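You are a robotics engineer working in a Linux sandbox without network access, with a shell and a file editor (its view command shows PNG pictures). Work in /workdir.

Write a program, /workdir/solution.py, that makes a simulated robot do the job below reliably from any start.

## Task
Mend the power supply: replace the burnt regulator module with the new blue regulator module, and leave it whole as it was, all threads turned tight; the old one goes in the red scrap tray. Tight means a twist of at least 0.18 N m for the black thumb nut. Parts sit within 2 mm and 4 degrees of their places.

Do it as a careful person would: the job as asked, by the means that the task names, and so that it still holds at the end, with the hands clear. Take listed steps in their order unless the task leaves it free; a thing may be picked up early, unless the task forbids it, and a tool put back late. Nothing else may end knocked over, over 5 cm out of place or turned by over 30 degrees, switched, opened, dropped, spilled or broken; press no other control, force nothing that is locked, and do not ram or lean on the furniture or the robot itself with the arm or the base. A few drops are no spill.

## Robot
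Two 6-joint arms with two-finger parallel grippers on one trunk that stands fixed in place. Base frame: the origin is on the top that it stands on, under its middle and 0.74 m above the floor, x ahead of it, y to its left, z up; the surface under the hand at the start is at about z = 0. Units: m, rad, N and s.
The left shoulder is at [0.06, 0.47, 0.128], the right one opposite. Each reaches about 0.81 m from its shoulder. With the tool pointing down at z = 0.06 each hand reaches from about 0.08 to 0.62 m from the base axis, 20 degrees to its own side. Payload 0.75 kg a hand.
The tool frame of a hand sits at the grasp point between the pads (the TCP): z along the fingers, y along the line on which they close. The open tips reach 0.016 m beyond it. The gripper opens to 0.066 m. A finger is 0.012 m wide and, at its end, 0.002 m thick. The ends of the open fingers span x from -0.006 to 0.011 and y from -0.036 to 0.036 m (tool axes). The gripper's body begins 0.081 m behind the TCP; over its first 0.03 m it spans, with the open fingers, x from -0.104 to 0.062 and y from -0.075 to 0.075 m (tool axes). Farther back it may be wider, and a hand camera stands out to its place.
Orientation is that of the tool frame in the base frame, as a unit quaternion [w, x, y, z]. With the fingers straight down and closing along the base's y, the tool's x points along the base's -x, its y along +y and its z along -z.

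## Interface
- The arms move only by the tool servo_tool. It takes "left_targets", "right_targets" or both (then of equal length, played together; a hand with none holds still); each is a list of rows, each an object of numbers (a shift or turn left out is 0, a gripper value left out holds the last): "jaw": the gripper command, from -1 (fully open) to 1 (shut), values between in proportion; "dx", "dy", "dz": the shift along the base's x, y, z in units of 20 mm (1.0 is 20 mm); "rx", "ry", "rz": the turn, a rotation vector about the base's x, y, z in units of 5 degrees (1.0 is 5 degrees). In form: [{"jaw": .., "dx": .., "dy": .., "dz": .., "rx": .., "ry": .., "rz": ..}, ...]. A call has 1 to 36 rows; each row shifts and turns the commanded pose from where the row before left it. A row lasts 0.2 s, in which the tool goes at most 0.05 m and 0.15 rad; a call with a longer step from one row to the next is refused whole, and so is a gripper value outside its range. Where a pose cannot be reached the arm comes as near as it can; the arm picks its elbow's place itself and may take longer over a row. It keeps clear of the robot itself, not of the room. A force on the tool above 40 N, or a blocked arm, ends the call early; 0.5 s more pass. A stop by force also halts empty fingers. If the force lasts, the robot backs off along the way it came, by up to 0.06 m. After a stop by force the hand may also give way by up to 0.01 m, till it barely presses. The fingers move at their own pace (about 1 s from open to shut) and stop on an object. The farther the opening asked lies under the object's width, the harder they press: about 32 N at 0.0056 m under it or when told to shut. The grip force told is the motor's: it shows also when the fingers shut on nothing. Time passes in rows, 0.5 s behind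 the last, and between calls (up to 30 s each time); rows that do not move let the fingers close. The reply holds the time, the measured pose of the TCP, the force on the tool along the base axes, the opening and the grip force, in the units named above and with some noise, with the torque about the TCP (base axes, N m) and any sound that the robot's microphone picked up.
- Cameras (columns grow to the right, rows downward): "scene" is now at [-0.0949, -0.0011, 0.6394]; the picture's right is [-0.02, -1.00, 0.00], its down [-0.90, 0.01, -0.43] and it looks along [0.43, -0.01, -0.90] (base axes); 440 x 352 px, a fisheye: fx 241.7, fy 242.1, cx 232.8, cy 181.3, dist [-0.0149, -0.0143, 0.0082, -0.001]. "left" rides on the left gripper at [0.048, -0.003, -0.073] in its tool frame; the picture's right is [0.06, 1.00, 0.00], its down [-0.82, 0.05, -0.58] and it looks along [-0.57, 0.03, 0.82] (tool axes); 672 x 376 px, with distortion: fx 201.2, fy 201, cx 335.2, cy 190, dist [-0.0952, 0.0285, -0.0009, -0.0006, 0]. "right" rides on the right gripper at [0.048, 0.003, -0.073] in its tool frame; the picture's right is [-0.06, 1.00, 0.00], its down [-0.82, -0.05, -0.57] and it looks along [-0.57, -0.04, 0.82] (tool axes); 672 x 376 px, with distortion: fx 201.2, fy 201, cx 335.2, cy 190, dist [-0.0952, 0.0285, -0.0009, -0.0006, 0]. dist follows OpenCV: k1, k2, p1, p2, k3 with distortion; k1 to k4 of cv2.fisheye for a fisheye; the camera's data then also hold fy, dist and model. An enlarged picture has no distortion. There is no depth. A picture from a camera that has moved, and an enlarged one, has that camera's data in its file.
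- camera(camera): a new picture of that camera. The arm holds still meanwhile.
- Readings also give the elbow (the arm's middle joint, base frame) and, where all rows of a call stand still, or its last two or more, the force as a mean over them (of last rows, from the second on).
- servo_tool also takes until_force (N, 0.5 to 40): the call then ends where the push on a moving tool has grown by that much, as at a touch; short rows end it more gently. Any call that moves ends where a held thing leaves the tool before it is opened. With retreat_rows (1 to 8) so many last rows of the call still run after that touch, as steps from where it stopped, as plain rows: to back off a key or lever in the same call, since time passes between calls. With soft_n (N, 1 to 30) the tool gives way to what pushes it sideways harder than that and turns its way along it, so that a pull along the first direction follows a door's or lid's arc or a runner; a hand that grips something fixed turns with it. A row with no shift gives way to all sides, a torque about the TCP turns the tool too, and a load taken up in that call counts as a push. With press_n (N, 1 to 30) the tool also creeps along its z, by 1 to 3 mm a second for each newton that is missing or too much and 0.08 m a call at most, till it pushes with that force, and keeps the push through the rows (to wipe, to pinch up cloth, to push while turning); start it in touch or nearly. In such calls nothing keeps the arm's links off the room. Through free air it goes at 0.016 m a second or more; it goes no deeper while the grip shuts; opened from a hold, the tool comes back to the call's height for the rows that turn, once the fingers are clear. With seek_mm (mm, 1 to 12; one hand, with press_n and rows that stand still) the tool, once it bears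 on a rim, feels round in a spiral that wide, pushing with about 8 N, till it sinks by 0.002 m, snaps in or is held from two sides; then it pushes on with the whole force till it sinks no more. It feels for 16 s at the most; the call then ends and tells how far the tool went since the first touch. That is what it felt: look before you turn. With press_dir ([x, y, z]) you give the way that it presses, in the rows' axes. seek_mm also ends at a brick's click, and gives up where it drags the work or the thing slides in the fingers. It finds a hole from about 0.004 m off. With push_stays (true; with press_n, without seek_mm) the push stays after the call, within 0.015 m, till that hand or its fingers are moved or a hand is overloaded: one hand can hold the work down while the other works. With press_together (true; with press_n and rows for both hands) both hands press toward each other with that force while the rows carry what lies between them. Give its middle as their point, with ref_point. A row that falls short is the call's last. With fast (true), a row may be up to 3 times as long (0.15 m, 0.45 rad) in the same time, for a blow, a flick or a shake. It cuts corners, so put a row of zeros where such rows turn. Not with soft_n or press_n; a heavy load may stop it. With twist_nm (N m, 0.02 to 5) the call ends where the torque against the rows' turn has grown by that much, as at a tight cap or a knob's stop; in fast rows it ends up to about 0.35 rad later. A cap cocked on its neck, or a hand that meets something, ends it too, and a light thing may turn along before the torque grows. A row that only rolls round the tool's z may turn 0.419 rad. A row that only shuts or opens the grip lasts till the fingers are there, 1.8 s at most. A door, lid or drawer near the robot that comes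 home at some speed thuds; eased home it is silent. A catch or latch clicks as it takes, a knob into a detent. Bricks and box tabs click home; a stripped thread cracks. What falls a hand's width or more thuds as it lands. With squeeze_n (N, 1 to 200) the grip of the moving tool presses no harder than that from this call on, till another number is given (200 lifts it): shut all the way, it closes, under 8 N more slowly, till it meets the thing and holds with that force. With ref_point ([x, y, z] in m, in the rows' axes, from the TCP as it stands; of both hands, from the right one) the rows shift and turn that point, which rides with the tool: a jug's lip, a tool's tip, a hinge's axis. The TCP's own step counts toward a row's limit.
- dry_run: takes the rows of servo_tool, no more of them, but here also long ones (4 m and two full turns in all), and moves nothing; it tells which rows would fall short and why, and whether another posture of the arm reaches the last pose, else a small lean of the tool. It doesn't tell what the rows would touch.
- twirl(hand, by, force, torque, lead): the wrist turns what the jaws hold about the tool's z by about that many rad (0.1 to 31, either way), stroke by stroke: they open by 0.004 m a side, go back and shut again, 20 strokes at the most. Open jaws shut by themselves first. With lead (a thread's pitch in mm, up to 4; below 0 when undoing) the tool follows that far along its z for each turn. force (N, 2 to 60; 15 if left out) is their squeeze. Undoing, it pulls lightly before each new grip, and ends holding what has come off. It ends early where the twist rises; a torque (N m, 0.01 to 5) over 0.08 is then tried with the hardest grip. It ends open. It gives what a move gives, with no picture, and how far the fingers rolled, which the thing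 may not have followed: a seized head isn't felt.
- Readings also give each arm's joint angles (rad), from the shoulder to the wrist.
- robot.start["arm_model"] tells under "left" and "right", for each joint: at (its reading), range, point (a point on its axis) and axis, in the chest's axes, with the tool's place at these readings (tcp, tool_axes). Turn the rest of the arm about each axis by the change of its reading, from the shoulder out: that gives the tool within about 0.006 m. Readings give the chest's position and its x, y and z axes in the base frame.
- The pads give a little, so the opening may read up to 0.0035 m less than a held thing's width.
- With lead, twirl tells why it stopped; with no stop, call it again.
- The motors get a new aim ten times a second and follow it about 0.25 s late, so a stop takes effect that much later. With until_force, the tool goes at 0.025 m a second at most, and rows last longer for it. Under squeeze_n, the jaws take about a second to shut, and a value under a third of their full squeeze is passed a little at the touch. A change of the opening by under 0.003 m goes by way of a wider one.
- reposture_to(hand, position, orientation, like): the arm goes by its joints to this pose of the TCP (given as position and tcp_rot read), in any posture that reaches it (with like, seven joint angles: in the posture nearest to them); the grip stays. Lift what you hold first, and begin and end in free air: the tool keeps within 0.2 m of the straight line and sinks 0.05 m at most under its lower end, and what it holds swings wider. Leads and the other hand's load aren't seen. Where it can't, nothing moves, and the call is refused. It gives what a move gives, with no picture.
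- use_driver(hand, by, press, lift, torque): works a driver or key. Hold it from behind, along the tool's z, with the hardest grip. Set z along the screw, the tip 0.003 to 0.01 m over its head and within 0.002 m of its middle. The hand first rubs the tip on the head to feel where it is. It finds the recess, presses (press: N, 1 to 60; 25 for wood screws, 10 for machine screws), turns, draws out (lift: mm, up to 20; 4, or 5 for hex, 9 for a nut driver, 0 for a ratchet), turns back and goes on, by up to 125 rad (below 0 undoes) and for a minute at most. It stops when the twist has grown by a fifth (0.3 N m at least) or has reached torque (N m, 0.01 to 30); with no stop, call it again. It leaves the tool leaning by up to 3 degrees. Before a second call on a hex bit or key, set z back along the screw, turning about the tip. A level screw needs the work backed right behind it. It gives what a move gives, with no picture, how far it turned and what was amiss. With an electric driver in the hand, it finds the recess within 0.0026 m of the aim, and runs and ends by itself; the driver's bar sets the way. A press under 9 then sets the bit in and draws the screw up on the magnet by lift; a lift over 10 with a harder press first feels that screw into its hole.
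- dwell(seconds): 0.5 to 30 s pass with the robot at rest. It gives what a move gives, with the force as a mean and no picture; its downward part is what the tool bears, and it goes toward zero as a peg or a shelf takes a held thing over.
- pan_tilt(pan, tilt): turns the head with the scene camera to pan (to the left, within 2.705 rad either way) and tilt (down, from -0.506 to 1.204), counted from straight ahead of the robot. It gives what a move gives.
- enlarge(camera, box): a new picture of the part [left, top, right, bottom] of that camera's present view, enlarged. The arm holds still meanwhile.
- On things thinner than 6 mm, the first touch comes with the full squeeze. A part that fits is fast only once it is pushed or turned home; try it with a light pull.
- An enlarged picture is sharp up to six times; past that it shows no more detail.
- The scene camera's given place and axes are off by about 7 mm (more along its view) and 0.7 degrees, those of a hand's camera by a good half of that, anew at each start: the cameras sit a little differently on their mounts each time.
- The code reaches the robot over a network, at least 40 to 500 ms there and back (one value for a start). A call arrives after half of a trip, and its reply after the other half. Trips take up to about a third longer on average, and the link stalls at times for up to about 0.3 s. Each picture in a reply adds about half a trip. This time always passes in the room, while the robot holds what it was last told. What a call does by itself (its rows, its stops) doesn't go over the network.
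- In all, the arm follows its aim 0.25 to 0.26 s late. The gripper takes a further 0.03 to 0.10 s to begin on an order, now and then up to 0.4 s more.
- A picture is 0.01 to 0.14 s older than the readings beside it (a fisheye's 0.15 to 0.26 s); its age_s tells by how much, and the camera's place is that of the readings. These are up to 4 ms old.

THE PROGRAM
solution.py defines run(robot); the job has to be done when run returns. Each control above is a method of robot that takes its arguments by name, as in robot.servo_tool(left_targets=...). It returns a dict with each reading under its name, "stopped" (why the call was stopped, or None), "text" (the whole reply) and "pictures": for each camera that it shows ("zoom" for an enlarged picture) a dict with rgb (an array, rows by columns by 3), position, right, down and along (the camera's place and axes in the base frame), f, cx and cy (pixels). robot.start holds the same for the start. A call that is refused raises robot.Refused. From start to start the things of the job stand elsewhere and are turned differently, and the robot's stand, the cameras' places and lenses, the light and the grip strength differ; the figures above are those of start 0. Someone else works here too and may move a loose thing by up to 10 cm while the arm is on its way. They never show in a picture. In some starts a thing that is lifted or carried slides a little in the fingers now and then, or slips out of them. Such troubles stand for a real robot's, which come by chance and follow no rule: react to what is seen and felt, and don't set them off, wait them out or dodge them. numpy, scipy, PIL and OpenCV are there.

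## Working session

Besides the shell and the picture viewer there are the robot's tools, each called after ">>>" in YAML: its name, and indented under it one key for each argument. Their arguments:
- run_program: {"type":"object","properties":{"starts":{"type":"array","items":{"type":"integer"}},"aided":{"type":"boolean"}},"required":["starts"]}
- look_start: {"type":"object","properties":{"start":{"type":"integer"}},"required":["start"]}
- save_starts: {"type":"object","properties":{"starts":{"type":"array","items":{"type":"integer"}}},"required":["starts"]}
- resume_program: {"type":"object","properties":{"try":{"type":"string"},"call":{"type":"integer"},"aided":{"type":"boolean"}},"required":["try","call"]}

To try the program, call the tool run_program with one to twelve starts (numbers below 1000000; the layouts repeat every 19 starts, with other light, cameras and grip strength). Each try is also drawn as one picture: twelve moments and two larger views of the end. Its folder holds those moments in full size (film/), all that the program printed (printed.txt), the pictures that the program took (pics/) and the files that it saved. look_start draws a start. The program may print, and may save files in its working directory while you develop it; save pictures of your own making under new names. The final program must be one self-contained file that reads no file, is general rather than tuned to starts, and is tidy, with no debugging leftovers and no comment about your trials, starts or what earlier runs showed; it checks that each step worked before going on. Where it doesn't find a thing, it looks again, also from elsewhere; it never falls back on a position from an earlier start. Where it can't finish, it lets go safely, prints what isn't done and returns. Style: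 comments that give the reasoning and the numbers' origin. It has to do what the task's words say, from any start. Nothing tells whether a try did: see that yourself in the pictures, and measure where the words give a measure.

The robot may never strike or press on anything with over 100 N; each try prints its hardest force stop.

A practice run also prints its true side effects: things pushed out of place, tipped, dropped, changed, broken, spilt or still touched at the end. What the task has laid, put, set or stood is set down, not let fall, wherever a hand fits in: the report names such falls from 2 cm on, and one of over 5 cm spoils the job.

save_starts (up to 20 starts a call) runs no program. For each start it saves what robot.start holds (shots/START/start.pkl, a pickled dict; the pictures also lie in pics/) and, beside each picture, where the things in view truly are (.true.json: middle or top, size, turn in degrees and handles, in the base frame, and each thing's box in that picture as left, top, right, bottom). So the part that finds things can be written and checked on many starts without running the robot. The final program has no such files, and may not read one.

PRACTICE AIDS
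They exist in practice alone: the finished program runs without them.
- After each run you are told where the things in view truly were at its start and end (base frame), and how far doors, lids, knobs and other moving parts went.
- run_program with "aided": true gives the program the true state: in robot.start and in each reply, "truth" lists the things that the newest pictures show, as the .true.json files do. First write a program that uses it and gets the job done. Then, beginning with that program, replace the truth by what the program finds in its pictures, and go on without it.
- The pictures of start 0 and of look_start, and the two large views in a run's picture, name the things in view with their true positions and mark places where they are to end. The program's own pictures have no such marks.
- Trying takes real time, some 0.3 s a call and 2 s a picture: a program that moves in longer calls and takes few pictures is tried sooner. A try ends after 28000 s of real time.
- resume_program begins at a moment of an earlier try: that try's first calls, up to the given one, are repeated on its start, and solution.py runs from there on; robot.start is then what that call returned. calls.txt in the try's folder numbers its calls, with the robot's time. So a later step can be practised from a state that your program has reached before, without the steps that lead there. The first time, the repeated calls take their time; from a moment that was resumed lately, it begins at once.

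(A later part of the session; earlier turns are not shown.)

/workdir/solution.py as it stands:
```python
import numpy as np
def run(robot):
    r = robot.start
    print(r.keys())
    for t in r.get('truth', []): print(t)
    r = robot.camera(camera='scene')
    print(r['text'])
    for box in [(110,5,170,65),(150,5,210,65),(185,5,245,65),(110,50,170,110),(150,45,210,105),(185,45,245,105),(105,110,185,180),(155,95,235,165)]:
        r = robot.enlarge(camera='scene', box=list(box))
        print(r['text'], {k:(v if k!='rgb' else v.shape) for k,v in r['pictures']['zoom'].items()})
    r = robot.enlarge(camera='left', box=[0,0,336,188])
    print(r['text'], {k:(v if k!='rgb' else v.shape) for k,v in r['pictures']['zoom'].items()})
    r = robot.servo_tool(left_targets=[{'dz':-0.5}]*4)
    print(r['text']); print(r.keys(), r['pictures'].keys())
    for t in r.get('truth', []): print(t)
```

```bash
cd /workdir; ls -R runs/002_start2; cat runs/002_start2/calls.txt; grep -v "^{'name" runs/002_start2/printed.txt | cut -c1-600 | tail -90
```

```text
runs/002_start2:
calls.txt
film
film.png
pics
printed.txt
solution.py

runs/002_start2/film:
00_0s.png
01_0s.png
02_0s.png
03_0s.png
04_0s.png
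05_0s.png
06_0s.png
07_0s.png
08_0s.png
09_3s.png
10_3s.png
11_3s.png

runs/002_start2/pics:
000_left.json
000_left.png
000_right.json
000_right.png
000_scene.json
000_scene.png
001_scene.json
001_scene.png
002_zoom.json
002_zoom.png
003_zoom.json
003_zoom.png
004_zoom.json
004_zoom.png
005_zoom.json
005_zoom.png
006_zoom.json
006_zoom.png
007_zoom.json
007_zoom.png
008_zoom.json
008_zoom.png
009_zoom.json
009_zoom.png
010_zoom.json
010_zoom.png
1 0.1 s camera
2 0.2 s enlarge
3 0.3 s enlarge
4 0.4 s enlarge
5 0.5 s enlarge
6 0.7 s enlarge
7 0.8 s enlarge
8 0.9 s enlarge
9 1.0 s enlarge
10 1.1 s enlarge
11 2.5 s servo_tool
dict_keys(['stopped', 'text', 't', 'left_position', 'left_tcp_rot', 'left_wrist_force', 'left_wrist_torque', 'left_gripper_width', 'left_grasp_force', 'left_joint angles', 'left_elbow', 'right_position', 'right_tcp_rot', 'right_wrist_force', 'right_wrist_torque', 'right_gripper_width', 'right_grasp_force', 'right_joint angles', 'right_elbow', 'chest position', 'chest axes', 'head pan, tilt', 'truth', 'pictures', 'arm_model'])
taken
3.61 times; it has an f, cx and cy of its own {'position': array([-0.1002,  0.0082,  0.6356]), 'right': array([ 0.1353, -0.9908,  0.    ]), 'down': array([-0.9167, -0.1252, -0.3794]), 'along': array([ 0.3759,  0.0513, -0.9252]), 'f': 873.3, 'cx': 664.3, 'cy': 909.9, 'age_s': 0.2, 'rgb': (440, 440, 3)}
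4.17 times; it has an f, cx and cy of its own {'position': array([-0.1002,  0.0082,  0.6356]), 'right': array([ 0.1353, -0.9908,  0.    ]), 'down': array([-0.9167, -0.1252, -0.3794]), 'along': array([ 0.3759,  0.0513, -0.9252]), 'f': 1007.9, 'cx': 500.2, 'cy': 969.6, 'age_s': 0.187, 'rgb': (440, 440, 3)}
4.55 times; it has an f, cx and cy of its own {'position': array([-0.1002,  0.0082,  0.6356]), 'right': array([ 0.1353, -0.9908,  0.    ]), 'down': array([-0.9167, -0.1252, -0.3794]), 'along': array([ 0.3759,  0.0513, -0.9252]), 'f': 1100.3, 'cx': 323.3, 'cy': 1016.4, 'age_s': 0.196, 'rgb': (440, 440, 3)}
4.92 times; it has an f, cx and cy of its own {'position': array([-0.1002,  0.0082,  0.6356]), 'right': array([ 0.1353, -0.9908,  0.    ]), 'down': array([-0.9167, -0.1252, -0.3794]), 'along': array([ 0.3759,  0.0513, -0.9252]), 'f': 1188.0, 'cx': 762.8, 'cy': 810.2, 'age_s': 0.206, 'rgb': (440, 440, 3)}
5.32 times; it has an f, cx and cy of its own {'position': array([-0.1002,  0.0082,  0.6356]), 'right': array([ 0.1353, -0.9908,  0.    ]), 'down': array([-0.9167, -0.1252, -0.3794]), 'along': array([ 0.3759,  0.0513, -0.9252]), 'f': 1286.9, 'cx': 545.0, 'cy': 861.5, 'age_s': 0.192, 'rgb': (440, 440, 3)}
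5.70 times; it has an f, cx and cy of its own {'position': array([-0.1002,  0.0082,  0.6356]), 'right': array([ 0.1353, -0.9908,  0.    ]), 'down': array([-0.9167, -0.1252, -0.3794]), 'along': array([ 0.3759,  0.0513, -0.9252]), 'f': 1377.2, 'cx': 337.0, 'cy': 890.3, 'age_s': 0.192, 'rgb': (440, 440, 3)}
4.45 times; it has an f, cx and cy of its own {'position': array([-0.1002,  0.0082,  0.6356]), 'right': array([ 0.1353, -0.9908,  0.    ]), 'down': array([-0.9167, -0.1252, -0.3794]), 'along': array([ 0.3759,  0.0513, -0.9252]), 'f': 1075.2, 'cx': 655.7, 'cy': 405.4, 'age_s': 0.188, 'rgb': (440, 440, 3)}
5.06 times; it has an f, cx and cy of its own {'position': array([-0.1002,  0.0082,  0.6356]), 'right': array([ 0.1353, -0.9908,  0.    ]), 'down': array([-0.9167, -0.1252, -0.3794]), 'along': array([ 0.3759,  0.0513, -0.9252]), 'f': 1222.3, 'cx': 428.4, 'cy': 498.3, 'age_s': 0.208, 'rgb': (440, 440, 3)}
1.85 times; it has an f, cx and cy of its own {'position': array([0.2463, 0.3878, 0.4179]), 'right': array([-0.058 ,  0.9983,  0.0011]), 'down': array([0.8195, 0.0471, 0.5711]), 'along': array([ 0.5702,  0.0341, -0.8208]), 'f': 372.4, 'cx': 654.8, 'cy': 380.2, 'age_s': 0.118, 'rgb': (378, 672, 3)}
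t: 2.5
left_position: [0.2958, 0.391, 0.3022]
left_tcp_rot: [-0.01, 0.0, 1.0, 0.004]
left_wrist_force: [4.4, -1.4, 4.2]
left_wrist_torque: [0.05, 0.17, -0.01]
left_gripper_width: 0.0664
left_grasp_force: 0.0
left_joint angles: [0.325, -0.323, 0.0, 1.656, -0.002, 1.829, 0.323]
left_elbow: [0.0244, 0.4821, 0.4305]
right_position: [0.396, -0.4693, 0.2045]
right_tcp_rot: [-0.005, 0.001, 1.0, 0.001]
right_wrist_force: [-0.2, 1.3, 0.1]
right_wrist_torque: [-0.04, 0.07, 0.03]
right_gripper_width: 0.066
right_grasp_force: 0.1
right_joint angles: [0.0, -0.066, 0.0, 1.73, 0.002, 1.491, 0.002]
right_elbow: [0.0956, -0.4676, 0.4324]
left joints allow a turn about the tool's z of: [3.316, -2.618]
chest position: [0.0001, -0.0, 0.1279]
chest axes: [[1.0, 0.0, 0.0], [0.0, 1.0, 0.0], [0.0, 0.0, 1.0]]
head pan, tilt: [0.136, 1.182]
dict_keys(['stopped', 'text', 't', 'left_position', 'left_tcp_rot', 'left_wrist_force', 'left_wrist_torque', 'left_gripper_width', 'left_grasp_force', 'left_joint angles', 'left_elbow', 'right_position', 'right_tcp_rot', 'right_wrist_force', 'right_wrist_torque', 'right_gripper_width', 'right_grasp_force', 'right_joint angles', 'right_elbow', "left joints allow a turn about the tool's z of", 'chest position', 'chest axes', 'head pan, tilt', 'truth', 'pictures']) dict_keys([])
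```

View /workdir/runs/002_start2/film.png

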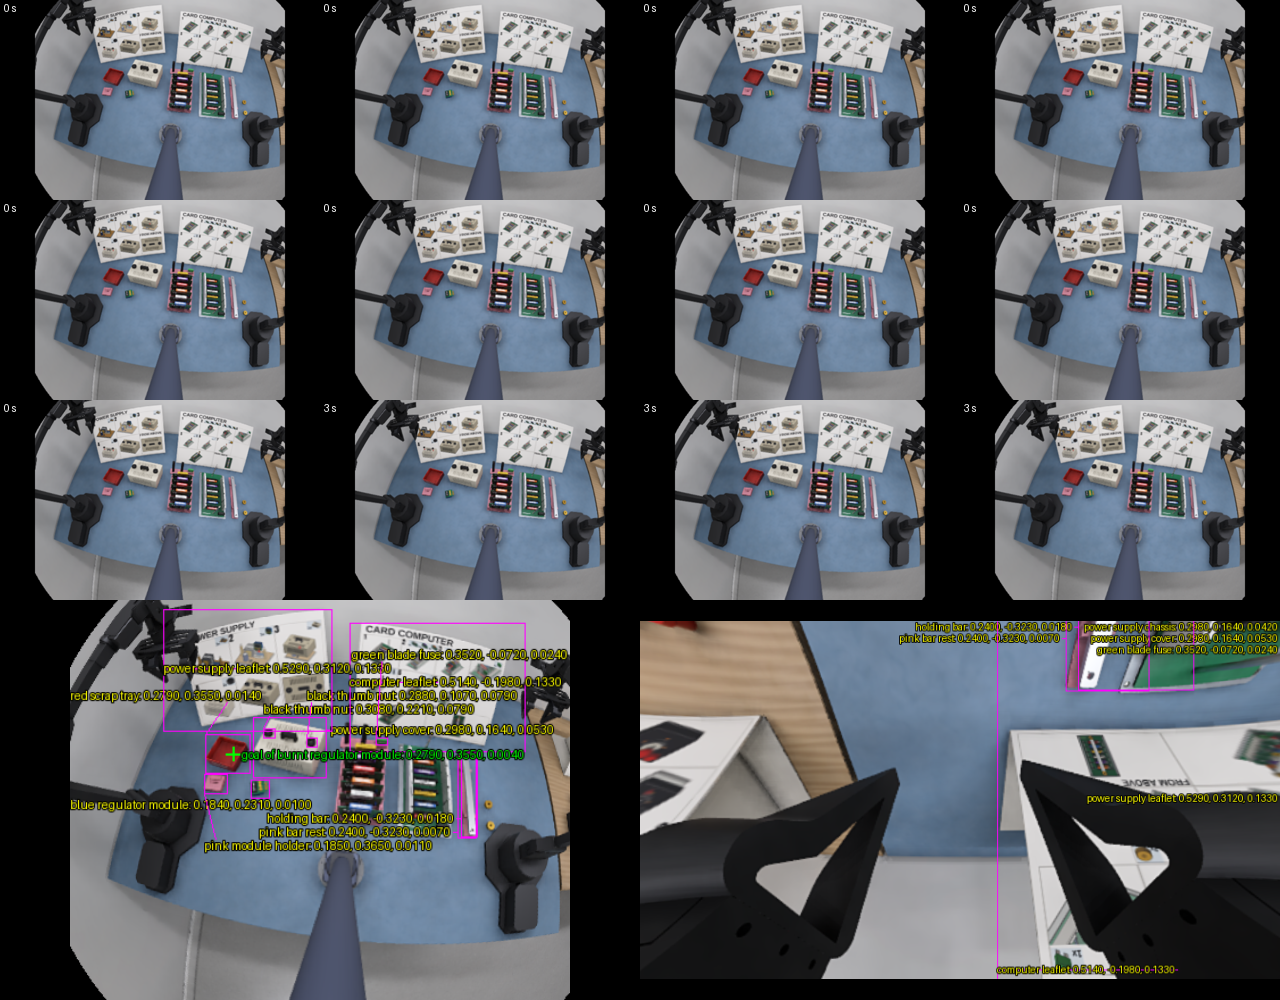

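```bash
cd /workdir; cat > mont.py <<'EOF'
import sys
from PIL import Image, ImageDraw
def mont(files,out,cols=3,scale=1.0):
    ims=[Image.open(f).convert('RGB') for f in files]
    w=int(max(i.width for i in ims)*scale);h=int(max(i.height for i in ims)*scale)
    rows=(len(ims)+cols-1)//cols
    W=Image.new('RGB',(w*cols,h*rows))
    for j,(im,f) in enumerate(zip(ims,files)):
        im=im.resize((int(im.width*scale),int(im.height*scale)),Image.LANCZOS)
        ImageDraw.Draw(im).text((2,2),f.split('/')[-1],fill=(255,255,0))
        W.paste(im,((j%cols)*w,(j//cols)*h))
    W.save(out)
if __name__=='__main__':
    mont(sys.argv[4:],sys.argv[1],int(sys.argv[2]),float(sys.argv[3]))
EOF
python3 mont.py v/m.png 3 1.2 runs/002_start2/pics/00[2-9]_zoom.png
```

```text
(no output)
```

View /workdir/v/m.png

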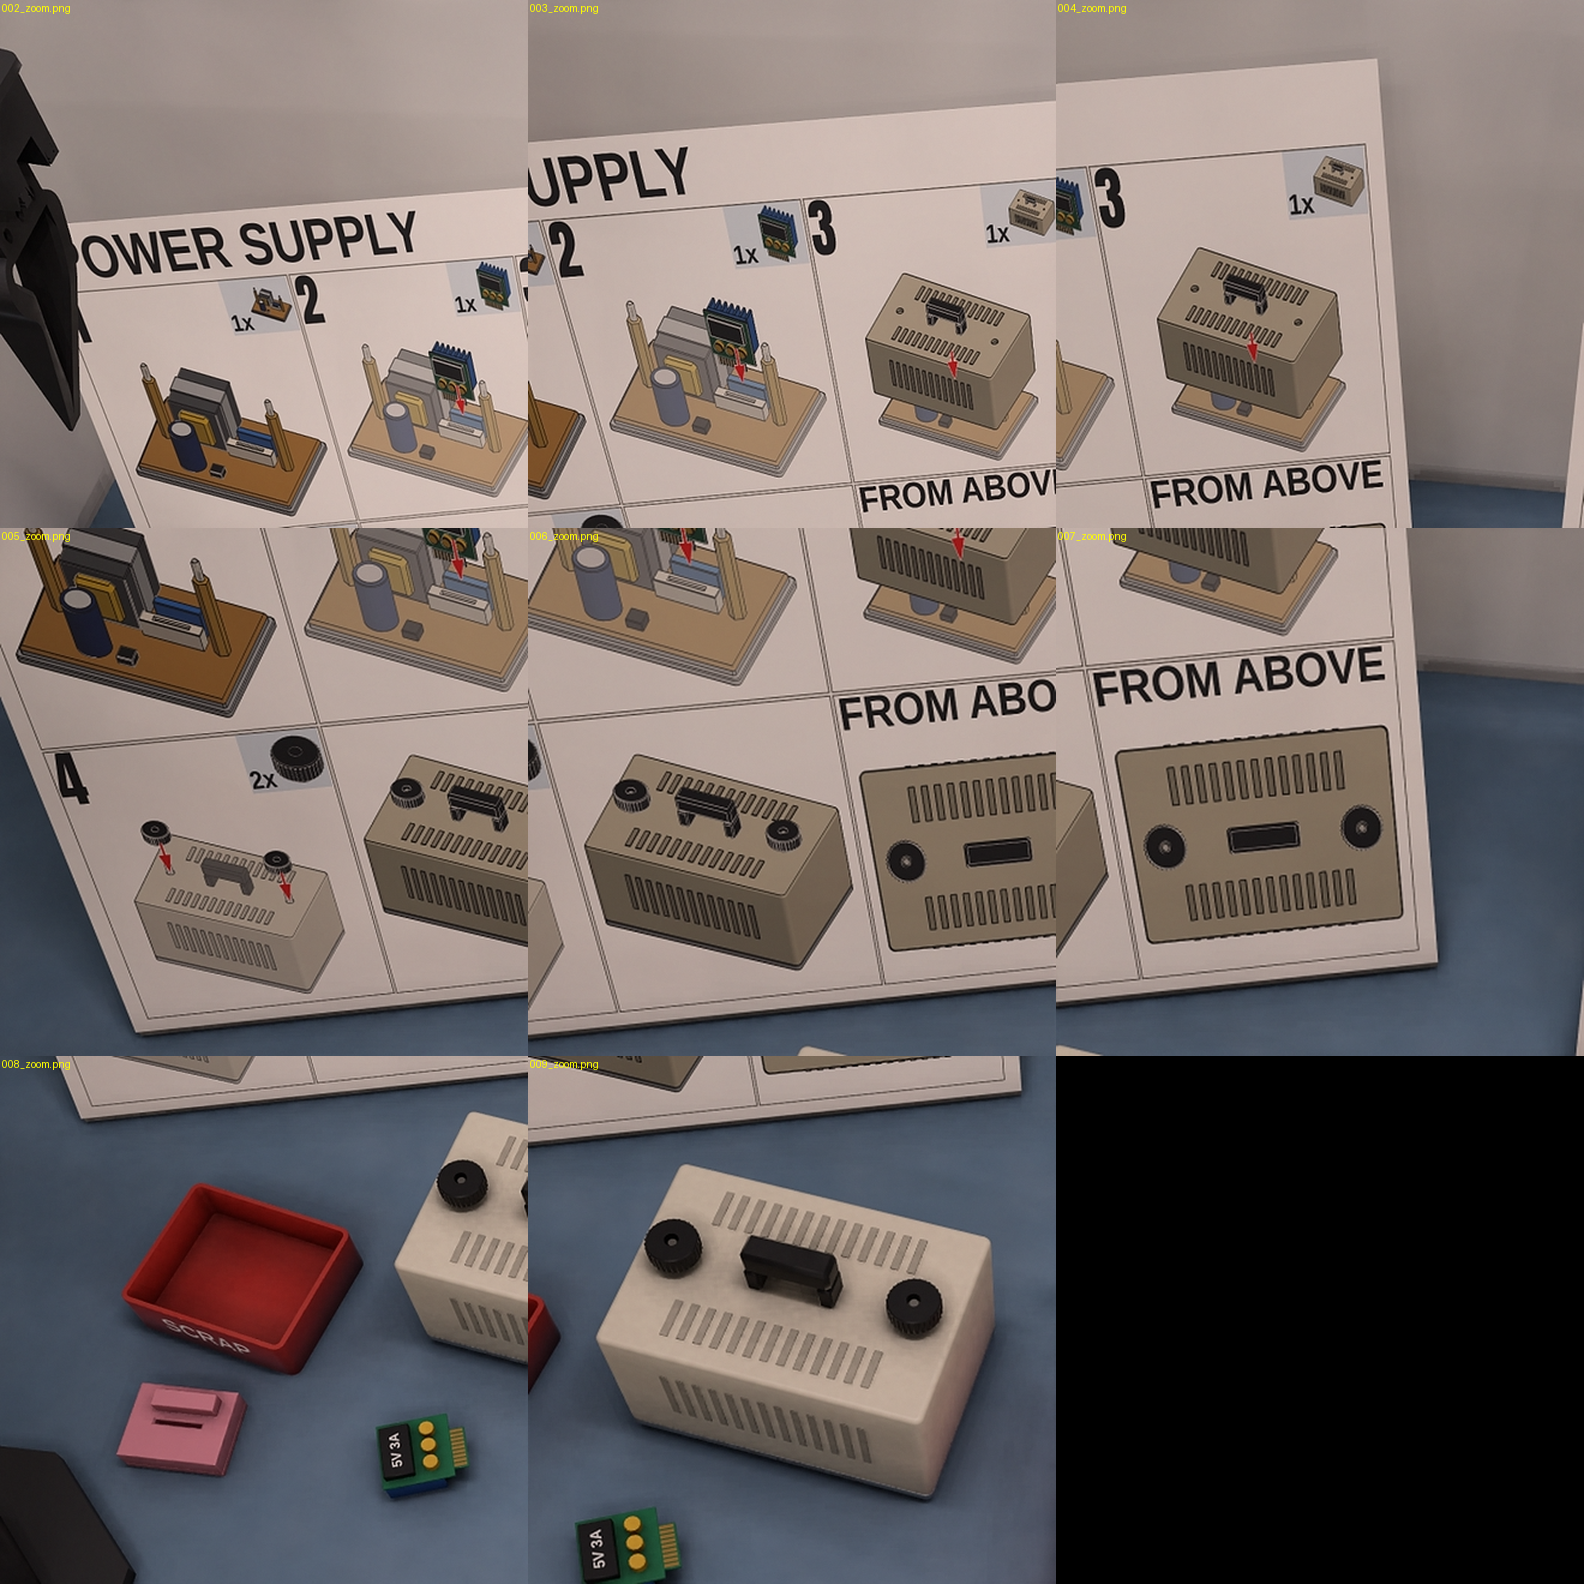

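```bash
mkdir -p /workdir/src /workdir/data; cd /workdir; cat > src/x_base.py <<'EOF'
import numpy as np, cv2, pickle, time, os
from scipy.spatial.transform import Rotation as Rot
np.set_printoptions(precision=4, suppress=True, linewidth=160)
def pose(R=None,p=(0,0,0)):
    T=np.eye(4)
    if R is not None: T[:3,:3]=R
    T[:3,3]=p
    return T
def inv(T): return pose(T[:3,:3].T,-T[:3,:3].T@T[:3,3])
def rot(v): return cv2.Rodrigues(np.asarray(v,float))[0]
def rotvec(R): return Rot.from_matrix(R[:3,:3]).as_rotvec()
def rz(a): return rot([0,0,a])
DOWN=np.diag([-1.,1.,-1.])
def quat(q): return Rot.from_quat([q[1],q[2],q[3],q[0]]).as_matrix()
J=[0,1,3,4,5,6]
class Kin:
    def __init__(s,m,chest=(0,0,0.128)):
        s.at=np.array(m['at'])[J]; s.rng=np.array(m['range'])[J]
        s.pt=np.array(m['point'])[J]+chest; a=np.array(m['axis'])[J]; s.ax=a/np.linalg.norm(a,axis=1)[:,None]
        U,_,V=np.linalg.svd(np.array(m['tool_axes']).T)
        s.T0=pose(U@V,np.array(m['tcp'])+chest)
    def fk(s,q,jac=False):
        T=np.eye(4); P=[];A=[]
        for i in range(6):
            P.append(T[:3,:3]@s.pt[i]+T[:3,3]);A.append(T[:3,:3]@s.ax[i])
            R=rot(s.ax[i]*(q[i]-s.at[i])); T=T@pose(R,s.pt[i]-R@s.pt[i])
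        T=T@s.T0
        if not jac: return T
        P=np.array(P);A=np.array(A)
        return T,np.vstack([np.cross(A,T[:3,3]-P).T,A.T])
    def ik(s,T,q):
        q=np.array(q,float)
        for _ in range(60):
            F,Jm=s.fk(q,True)
            e=np.r_[T[:3,3]-F[:3,3],rotvec(T[:3,:3]@F[:3,:3].T)]
            if np.abs(e).max()<1e-6: break
            d=np.linalg.solve(Jm.T@Jm+1e-6*np.eye(6),Jm.T@e); q+=d*min(1,0.3/np.abs(d).max())
        return q,np.abs(e).max()
class Arm:
    def __init__(s,robot,side,model):
        s.robot=robot;s.side=side;s.kin=Kin(model[side]); s.r=robot.start; s.cmd=s.T.copy(); s.log=[]
    @property
    def T(s): return pose(quat(s.r[s.side+'_tcp_rot']),s.r[s.side+'_position'])
    @property
    def q(s): return np.array(s.r[s.side+'_joint angles'])[J]
    @property
    def F(s): return np.array(s.r[s.side+'_wrist_force'])
    @property
    def M(s): return np.array(s.r[s.side+'_wrist_torque'])
    @property
    def w(s): return s.r[s.side+'_gripper_width']
    def rows(s,T,step=0.03,turn=0.12,n=1):
        d=T[:3,3]-s.cmd[:3,3]; w=rotvec(T[:3,:3]@s.cmd[:3,:3].T)
        n=max(n,int(np.ceil(max(np.linalg.norm(d)/step,np.linalg.norm(w)/turn))))
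        d=d/n/0.02; w=np.degrees(w)/n/5
        s.cmd=T.copy()
        return [dict(zip(['dx','dy','dz','rx','ry','rz'],map(float,[*d,*w]))) for _ in range(n)]
    def play(s,rows,**k):
        for i in range(0,len(rows),36):
            s.r=s.robot.servo_tool(**{s.side+'_targets':rows[i:i+36]},**k)
            if s.r['stopped']: print('STOPPED',s.r['stopped']); break
        s.log.append((s.cmd.copy(),{k:v for k,v in s.r.items() if k not in('pictures','truth')}))
    def move(s,T,step=0.03,turn=0.12,n=1,rest=0,**k): s.play(s.rows(T,step,turn,n)+[{'dx':0.}]*rest,**k)
    def jaw(s,w,**k): s.play([{'jaw':float(np.clip(1-2*w/0.066,-1,1))}],**k)
    def show(s,tag=''):
        T=s.T; qc,_=s.kin.ik(s.cmd,s.q)
        print(tag,'t',s.r['t'],'p',T[:3,3],'err mm',np.round(1e3*(T[:3,3]-s.cmd[:3,3]),1),'deg',np.round(np.degrees(rotvec(T[:3,:3]@s.cmd[:3,:3].T)),1),'dq mrad',np.round(1e3*(s.q-qc),1),'F',s.F,'M',s.M,'w',s.w,s.r[s.side+'_grasp_force'])
    def extra(s):
        print('   TEXT:',[l for l in s.r['text'].split('\n') if not l.startswith(('left_','right_','chest','head','t:'))])
def truth(r,name): return [t for t in r['truth'] if t['name']==name and 'centre' in t]
EOF
cat > src/e1.py <<'EOF'
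def run(robot):
    L=Arm(robot,'left',robot.start['arm_model'])
    print(os.getcwd())
    L.show('start'); print(L.kin.fk(L.q)-L.T)
    T=pose(rz(0)@DOWN,[0.27,0.16,0.2])
    L.move(T); L.show('moved'); L.extra()
    for i in range(2):
        L.play([{'dx':0}]); L.show('still')
    for ax in range(3):
        for sg in [1,-1]:
            for i in range(6):
                T=L.cmd.copy(); T[ax,3]+=sg*0.002
                L.move(T); L.show(f'ax{ax} {sg}')
    r=robot.dry_run(left_targets=[{'dx':1}]); print(r['text'])
    r=robot.camera(camera='left'); print(r.keys())
    for box in [(0,0,672,376),(236,40,436,152),(280,100,392,163),(200,20,400,220),(300,20,340,220)]:
        r=robot.enlarge(camera='left',box=list(box)); print(r['text'], {k:(v if k!='rgb' else v.shape) for k,v in r['pictures']['zoom'].items()})
    for w in [0.05,0.03,0.01,0.0]:
        L.jaw(w); L.show('jaw'); robot.enlarge(camera='left',box=[224,90,448,216])
EOF
cat src/x_base.py src/e1.py > solution.py
```

```text
(no output)
```

>>> run_program:
  starts: [2]

```text
start 2: the program ran to its end; ended at 38 s after 54 calls; force stops 0; side effects: none; picture: runs/003_start2/film.png
truly, at the start (base frame, m): power supply chassis middle [0.298, 0.164, 0.042], turned -100.0 degrees; power supply cover middle [0.298, 0.164, 0.053], turned -100.0 degrees; blue regulator module middle [0.184, 0.231, 0.01], turned 20.0 degrees; black thumb nut middle [0.308, 0.221, 0.079], turned -100.0 degrees; black thumb nut middle [0.288, 0.107, 0.079], turned -100.0 degrees; red scrap tray top [0.279, 0.355, 0.004], turned 77.0 degrees; holding bar middle [0.24, -0.323, 0.018], turned -90.0 degrees; pink bar rest middle [0.24, -0.323, 0.007], turned -90.0 degrees; computer leaflet middle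 [0.514, -0.198, 0.133], turned -90.0 degrees; red scrap tray middle [0.279, 0.355, 0.014], turned -103.0 degrees; pink module holder middle [0.185, 0.365, 0.011], turned -90.0 degrees; power supply leaflet middle [0.529, 0.312, 0.133], turned -75.0 degrees; green blade fuse middle [0.352, -0.072, 0.024], turned -90.0 degrees
truly, at the end (base frame, m): power supply chassis middle [0.298, 0.164, 0.042], turned -100.0 degrees; power supply cover middle [0.298, 0.164, 0.053], turned -100.0 degrees; blue regulator module middle [0.184, 0.231, 0.01], turned 20.0 degrees; black thumb nut middle [0.308, 0.221, 0.079], turned -100.0 degrees; black thumb nut middle [0.288, 0.107, 0.079], turned -100.0 degrees; red scrap tray top [0.279, 0.355, 0.004], turned 77.0 degrees; spacer sleeve middle [0.352, 0.022, 0.046], turned 90.0 degrees; sound card middle [0.262, -0.027, 0.044], turned -90.0 degrees; program card middle [0.294, -0.027, 0.044], turned -90.0 degrees; processor card middle [0.23, -0.027, 0.044], turned -90.0 degrees; serial card middle [0.198, -0.027, 0.044], turned -90.0 degrees; spacer sleeve middle [0.352, -0.024, 0.046], turned 90.0 degrees; video card middle [0.166, -0.027, 0.044], turned -90.0 degrees; pink card holder middle [0.215, -0.027, 0.018], turned -90.0 degrees; memory card middle [0.134, -0.027, 0.044], turned -90.0 degrees; red scrap tray middle [0.279, 0.355, 0.014], turned -103.0 degrees
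 3.6  8.5] F [ 0.9 -0.8  2.6] M [ 0.19  0.11 -0.02] w 0.0664 0.1
ax2 -1 t 32.7 p [0.2684 0.1609 0.2028] err mm [-1.6  0.9  2.8] deg [ 0.1 -0.5  0. ] dq mrad [ 7.7 -8.4  2.4 -9.6  3.1  8.5] F [ 0.  -0.7  2.2] M [0.18 0.14 0.01] w 0.0664 0.0
every row is in reach
dict_keys(['stopped', 'text', 'taken', 'pictures'])
0.94 times; it has an f, cx and cy of its own {'position': array([0.2194, 0.1578, 0.2756]), 'right': array([-0.0599,  0.9982,  0.0003]), 'down': array([0.8112, 0.0485, 0.5829]), 'along': array([ 0.5818,  0.0352, -0.8126]), 'f': 188.3, 'cx': 334.7, 'cy': 190.3, 'age_s': 0.093, 'rgb': (378, 672, 3)}
3.10 times; it has an f, cx and cy of its own {'position': array([0.2194, 0.1578, 0.2756]), 'right': array([-0.0599,  0.9982,  0.0003]), 'down': array([0.8112, 0.0484, 0.5829]), 'along': array([ 0.5818,  0.0352, -0.8126]), 'f': 623.4, 'cx': 332.8, 'cy': 495.7, 'age_s': 0.112, 'rgb': (378, 672, 3)}
5.79 times; it has an f, cx and cy of its own {'position': array([0.2194, 0.1578, 0.2755]), 'right': array([-0.0599,  0.9982,  0.0004]), 'down': array([0.8112, 0.0484, 0.5828]), 'along': array([ 0.5817,  0.0353, -0.8126]), 'f': 1164.6, 'cx': 330.9, 'cy': 534.3, 'age_s': 0.118, 'rgb': (378, 672, 3)}
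1.76 times; it has an f, cx and cy of its own {'position': array([0.2194, 0.1578, 0.2755]), 'right': array([-0.0599,  0.9982,  0.0005]), 'down': array([0.8112, 0.0484, 0.5828]), 'along': array([ 0.5817,  0.0353, -0.8126]), 'f': 353.3, 'cx': 403.1, 'cy': 322.3, 'age_s': 0.115, 'rgb': (378, 672, 3)}
1.79 times; it has an f, cx and cy of its own {'position': array([0.2194, 0.1578, 0.2755]), 'right': array([-0.06  ,  0.9982,  0.0005]), 'down': array([0.8112, 0.0484, 0.5828]), 'along': array([ 0.5817,  0.0354, -0.8126]), 'f': 360.6, 'cx': 364.6, 'cy': 323.5, 'age_s': 0.101, 'rgb': (378, 672, 3)}
jaw t 34.5 p [0.2686 0.1613 0.2019] err mm [-1.4  1.3  1.9] deg [ 0.1 -0.5  0. ] dq mrad [ 5.7 -8.4  4.4 -5.6  2.1  4.5] F [-1.   1.4  1.3] M [0.11 0.04 0.  ] w 0.05 0.0
jaw t 35.6 p [0.2686 0.1612 0.2018] err mm [-1.4  1.2  1.8] deg [ 0.  -0.2  0. ] dq mrad [ 3.7 -8.4  4.4 -3.6  2.1  4.5] F [-1.9  1.1  1.4] M [0.09 0.   0.04] w 0.0303 0.1
jaw t 36.7 p [0.2691 0.1612 0.2016] err mm [-0.9  1.2  1.6] deg [ 0.  -0.3  0. ] dq mrad [ 3.7 -8.4  4.4 -5.6  0.1  4.5] F [-0.5  0.2  2.7] M [ 0.17  0.17 -0.01] w 0.0099 0.1
jaw t 37.8 p [0.2687 0.1611 0.2011] err mm [-1.3  1.1  1.1] deg [ 0.  -0.3  0. ] dq mrad [ 3.7 -8.4  6.4 -3.6 -1.9  4.5] F [-0.3  0.3  1. ] M [0.08 0.01 0.02] w 0.0001 25.3
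```

```bash
cd /workdir; cat runs/003_start2/printed.txt | cut -c1-170 | head -48; ls runs/003_start2/pics; python3 mont.py v/m.png 2 1 runs/003_start2/pics/0[1-9]*png
```

```text
/workdir/runs/003_start2
start t 0.0 p [0.2942 0.3912 0.3445] err mm [0. 0. 0.] deg [0. 0. 0.] dq mrad [-0.6 -0.3  0.7  0.5 -0.7  0. ] F [-0.7  0.1 -0.4] M [-0.04  0.02  0.  ] w 0.0664 0.1
[[-0.     -0.0004  0.0001  0.    ]
 [-0.0004  0.     -0.0005  0.    ]
 [-0.0001 -0.0005 -0.     -0.0001]
 [ 0.      0.      0.      0.    ]]
moved t 2.6 p [0.2679 0.1641 0.1999] err mm [-2.1  4.1 -0.1] deg [0.6 0.3 0. ] dq mrad [ 0.7 -8.4  9.4 -2.6 10.1 -0.5] F [-2.7  6.1 -1.3] M [0.15 0.14 0.01] w 0.0664 0.1
   TEXT: ["left joints allow a turn about the tool's z of: [4.014, -1.92]"]
still t 3.4 p [0.2685 0.1623 0.1999] err mm [-1.5  2.3 -0.1] deg [ 0.3 -0.2  0. ] dq mrad [ 3.7 -8.4  9.4 -7.6  2.1  4.5] F [-2.7  3.4 -1.7] M [0.06 0.12 0.04] w 0.0664 0
still t 4.2 p [0.2686 0.1622 0.2   ] err mm [-1.4  2.2  0. ] deg [ 0.3 -0.2  0. ] dq mrad [ 3.7 -6.4  9.4 -7.6  2.1  4.5] F [-1.6  4.3 -0.7] M [ 0.06  0.1  -0.02] w 0.066
ax0 1 t 5.0 p [0.2687 0.1616 0.1997] err mm [-3.3  1.6 -0.3] deg [ 0.3 -0.2  0. ] dq mrad [ 8.1 -8.1 11.  -7.6  1.2  8.9] F [-3.9  4.9 -2. ] M [-0.01  0.08 -0.01] w 0.066
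ax0 1 t 5.8 p [0.2704 0.162  0.1993] err mm [-3.6  2.  -0.7] deg [ 0.3 -0.2  0.1] dq mrad [ 9.5 -8.9 13.7 -7.6  0.2 11.3] F [-3.7  4.9 -2.4] M [0.02 0.07 0.01] w 0.0664 0
ax0 1 t 6.5 p [0.2724 0.162  0.1995] err mm [-3.6  2.  -0.5] deg [ 0.3 -0.2  0.2] dq mrad [  7.9 -10.6  14.5  -7.6  -0.8  12.6] F [-3.5  4.7 -2. ] M [-0.06  0.01  0.02] w
ax0 1 t 7.5 p [0.2744 0.1624 0.199 ] err mm [-3.6  2.4 -1. ] deg [ 0.5 -0.2  0.2] dq mrad [  7.2 -10.4  18.3  -7.6  -1.8  12. ] F [-3.9  4.8 -1.6] M [0.04 0.05 0.02] w 0.
ax0 1 t 8.3 p [0.2769 0.162  0.1997] err mm [-3.1  2.  -0.3] deg [ 0.3 -0.3  0.1] dq mrad [  8.5 -11.3  14.2  -7.6  -2.8  10.3] F [-4.3  4.1 -2.5] M [-0.06 -0.04  0.03] w
ax0 1 t 9.1 p [0.2782 0.1617 0.1991] err mm [-3.8  1.7 -0.9] deg [ 0.3 -0.3  0.1] dq mrad [  8.8 -10.1  16.1  -7.6  -3.9  11.5] F [-4.1  3.8 -2.8] M [-0.09 -0.03 -0.02] w
ax0 -1 t 9.8 p [0.278  0.1615 0.1992] err mm [-2.   1.5 -0.8] deg [ 0.3 -0.3  0. ] dq mrad [ 6.5 -6.3 11.2 -7.6 -2.8  7.3] F [-3.1  4.3 -2.9] M [-0.12 -0.01  0.04] w 0.06
ax0 -1 t 10.6 p [0.2773 0.161  0.1992] err mm [-0.7  1.  -0.8] deg [ 0.3 -0.3  0.1] dq mrad [ 4.2 -2.4  6.3 -7.6 -1.8  5. ] F [ 0.8 -0.4  1.8] M [ 0.05  0.07 -0.03] w 0.0
ax0 -1 t 11.4 p [0.2762 0.1599 0.1991] err mm [ 0.2 -0.1 -0.9] deg [ 0.3 -0.3  0.1] dq mrad [ 2.9  1.4  1.5 -7.6 -0.8  5.6] F [ 1.7 -2.7  2.3] M [-0.04  0.08 -0.04] w 0.0
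ax0 -1 t 12.2 p [0.274  0.1602 0.1975] err mm [ 0.   0.2 -2.5] deg [ 0.6 -0.1  0.1] dq mrad [ 3.5  5.1  2.7 -7.6  0.2  4.3] F [ 3.1 -2.1  2.1] M [ 0.03  0.03 -0.03] w 0.0
ax0 -1 t 13.0 p [0.273  0.1598 0.1971] err mm [ 1.  -0.2 -2.9] deg [ 0.6 -0.1  0.1] dq mrad [ 1.1  8.9 -2.  -7.6  1.2  3.9] F [ 3.  -3.2  1.4] M [0.   0.09 0.01] w 0.0664
ax0 -1 t 13.8 p [0.2706 0.1601 0.1953] err mm [ 0.6  0.1 -4.7] deg [0.9 0.1 0.1] dq mrad [ 1.7 12.6  0.4 -7.6  2.1  4.5] F [ 3.3 -3.5  1.5] M [ 0.04  0.08 -0.01] w 0.0664
ax1 1 t 14.6 p [0.2699 0.1615 0.1932] err mm [-0.1 -0.5 -6.8] deg [1.3 0.3 0. ] dq mrad [ 4.7 17.1  0.5 -7.6  1.5  7.5] F [ 3.3 -5.5  2.5] M [0.15 0.15 0.01] w 0.0664 0.0
ax1 1 t 15.4 p [0.2691 0.1626 0.1905] err mm [-0.9 -1.4 -9.5] deg [1.5 0.5 0.1] dq mrad [ 7.8 22.5  4.8 -7.6 -1.2 10.5] F [ 3.3 -6.3  1.7] M [0.11 0.13 0.03] w 0.0664 0.0
ax1 1 t 16.2 p [0.2695 0.1646 0.1906] err mm [-0.5 -1.4 -9.4] deg [1.5 0.5 0.1] dq mrad [ 7.8 23.9  3.  -7.6  0.1 10.6] F [ 3.5 -6.   2.4] M [0.14 0.14 0.02] w 0.0664 0.0
ax1 1 t 17.0 p [0.2685 0.1663 0.1908] err mm [-1.5 -1.7 -9.2] deg [1.5 0.5 0.1] dq mrad [10.9 22.3  3.4 -7.6  1.4 13.7] F [ 4.  -6.7  1.8] M [0.16 0.14 0.02] w 0.0664 0.1
ax1 1 t 17.8 p [0.2688 0.1687 0.1904] err mm [-1.2 -1.3 -9.6] deg [1.5 0.5 0.2] dq mrad [ 9.  22.7  5.7 -7.6 -0.4 12.8] F [ 3.9 -6.5  2.6] M [0.19 0.16 0.02] w 0.0664 0.0
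ax1 1 t 18.5 p [0.2688 0.1708 0.1908] err mm [-1.2 -1.2 -9.2] deg [1.5 0.5 0.1] dq mrad [ 8.2 21.1  6.2 -7.6  0.8 13. ] F [ 3.8 -6.7  1.7] M [0.17 0.12 0.02] w 0.0664 0.0
ax1 -1 t 19.3 p [0.2688 0.171  0.1908] err mm [-1.2  1.  -9.2] deg [1.5 0.5 0.2] dq mrad [ 5.  15.7 12.7 -7.6 -2.4  9.8] F [-0.1 -1.4 -1.8] M [ 0.02 -0.01  0.01] w 0.0664
ax1 -1 t 20.1 p [0.2685 0.1704 0.1913] err mm [-1.5  2.4 -8.7] deg [1.4 0.5 0.1] dq mrad [ 3.9  8.3 17.4 -7.6 -3.6  6.7] F [-0.9  1.5 -1.9] M [ 0.07  0.06 -0.01] w 0.0664
ax1 -1 t 20.9 p [0.2683 0.1687 0.1931] err mm [-1.7  2.7 -6.9] deg [1.  0.2 0.1] dq mrad [ 3.8  2.9 19.  -7.6 -4.9  6.6] F [-1.6  3.  -3. ] M [-0.03  0.02 -0.01] w 0.0664
ax1 -1 t 21.7 p [0.2682 0.1669 0.1949] err mm [-1.8  2.9 -5.1] deg [0.8 0.  0.1] dq mrad [ 2.8 -2.5 18.8 -7.6 -6.2  5.5] F [-1.2  3.4 -3.3] M [-0.1  -0.04  0.02] w 0.0664
ax1 -1 t 22.5 p [0.268  0.1654 0.1966] err mm [-2.   3.4 -3.4] deg [ 0.6 -0.2  0.1] dq mrad [ 3.7 -7.9 20.5 -7.6 -7.5  5.5] F [-1.9  4.  -2.1] M [-0.12 -0.04 -0.01] w 0.0
ax1 -1 t 23.2 p [0.268  0.1625 0.1994] err mm [-2.   2.5 -0.6] deg [ 0.2 -0.5  0. ] dq mrad [  5.7 -11.4  16.4  -7.6  -6.9   6.5] F [-2.3  4.7 -3.2] M [-0.17 -0.07 -0.02]
ax2 1 t 24.0 p [0.2677 0.1621 0.2009] err mm [-2.3  2.1 -1.1] deg [ 0.2 -0.5  0. ] dq mrad [  5.7 -10.9  17.4  -7.6  -8.4   6.5] F [-3.3  5.4 -2.8] M [-0.16 -0.07 -0.02] 
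ax2 1 t 24.8 p [0.2679 0.1618 0.2033] err mm [-2.1  1.8 -0.7] deg [ 0.2 -0.5  0. ] dq mrad [  5.7 -10.4  14.5  -7.6  -6.    6.5] F [-4.2  5.8 -2.6] M [-0.16 -0.07 -0.01] 
ax2 1 t 25.6 p [0.2682 0.1618 0.2054] err mm [-1.8  1.8 -0.6] deg [ 0.2 -0.5  0. ] dq mrad [ 5.7 -7.9 13.6 -7.6 -5.6  6.5] F [-2.9  6.3 -2.9] M [-0.18 -0.05  0.03] w 0.06
ax2 1 t 26.4 p [0.2683 0.1615 0.208 ] err mm [-1.7  1.5 -0. ] deg [ 0.2 -0.5  0. ] dq mrad [ 5.7 -7.6 11.8 -7.6 -4.2  6.5] F [-3.2  5.5 -3. ] M [-0.15 -0.1  -0.03] w 0.06
ax2 1 t 27.2 p [0.2682 0.1619 0.2089] err mm [-1.8  1.9 -1.1] deg [ 0.3 -0.5  0. ] dq mrad [ 5.7 -7.2 14.  -7.6 -4.8  6.5] F [-2.3  5.3 -2.6] M [-0.21 -0.09 -0.01] w 0.06
ax2 1 t 28.0 p [0.2681 0.1619 0.2106] err mm [-1.9  1.9 -1.4] deg [ 0.5 -0.3  0. ] dq mrad [ 5.7 -6.9 15.3 -7.6 -4.3  6.5] F [-2.9  4.3 -3.3] M [-0.19 -0.08 -0.02] w 0.06
ax2 -1 t 28.8 p [0.2679 0.1617 0.2107] err mm [-2.1  1.7  0.7] deg [ 0.3 -0.3  0. ] dq mrad [ 7.7 -7.2  7.  -7.6  2.2  8.5] F [-1.7  2.9 -1.3] M [-0.01  0.06 -0.03] w 0.0
ax2 -1 t 29.5 p [0.2682 0.1612 0.2105] err mm [-1.8  1.2  2.5] deg [ 0.2 -0.3  0. ] dq mrad [ 7.7 -7.6  0.8 -7.6  4.8  8.5] F [0.3 0.5 0.9] M [0.16 0.14 0.  ] w 0.0664 0.
ax2 -1 t 30.3 p [0.2681 0.1609 0.208 ] err mm [-1.9  0.9  2. ] deg [ 0.2 -0.3  0. ] dq mrad [ 7.7 -7.9  3.6 -7.6  2.4  8.5] F [ 1.6 -1.8  2. ] M [0.16 0.12 0.  ] w 0.0664
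ax2 -1 t 31.1 p [0.2682 0.1611 0.2063] err mm [-1.8  1.1  2.3] deg [ 0.1 -0.5  0. ] dq mrad [ 7.7 -8.4  2.5 -7.6  2.   8.5] F [ 0.1 -1.1  2.9] M [ 0.15  0.14 -0.02] w 0.0
ax2 -1 t 31.9 p [0.2685 0.1607 0.2054] err mm [-1.5  0.7  3.4] deg [ 0.  -0.6  0. ] dq mrad [ 7.7 -8.9 -0.6 -9.6  3.6  8.5] F [ 0.9 -0.8  2.6] M [ 0.19  0.11 -0.02] w 0.0
ax2 -1 t 32.7 p [0.2684 0.1609 0.2028] err mm [-1.6  0.9  2.8] deg [ 0.1 -0.5  0. ] dq mrad [ 7.7 -8.4  2.4 -9.6  3.1  8.5] F [ 0.  -0.7  2.2] M [0.18 0.14 0.01] w 0.0664
every row is in reach
dict_keys(['stopped', 'text', 'taken', 'pictures'])
000_left.json
000_left.png
000_right.json
000_right.png
000_scene.json
000_scene.png
046_left.json
046_left.png
047_zoom.json
047_zoom.png
048_zoom.json
048_zoom.png
050_zoom.json
050_zoom.png
051_zoom.json
051_zoom.png
052_zoom.json
052_zoom.png
054_zoom.json
054_zoom.png
056_zoom.json
056_zoom.png
058_zoom.json
058_zoom.png
060_zoom.json
060_zoom.png
```

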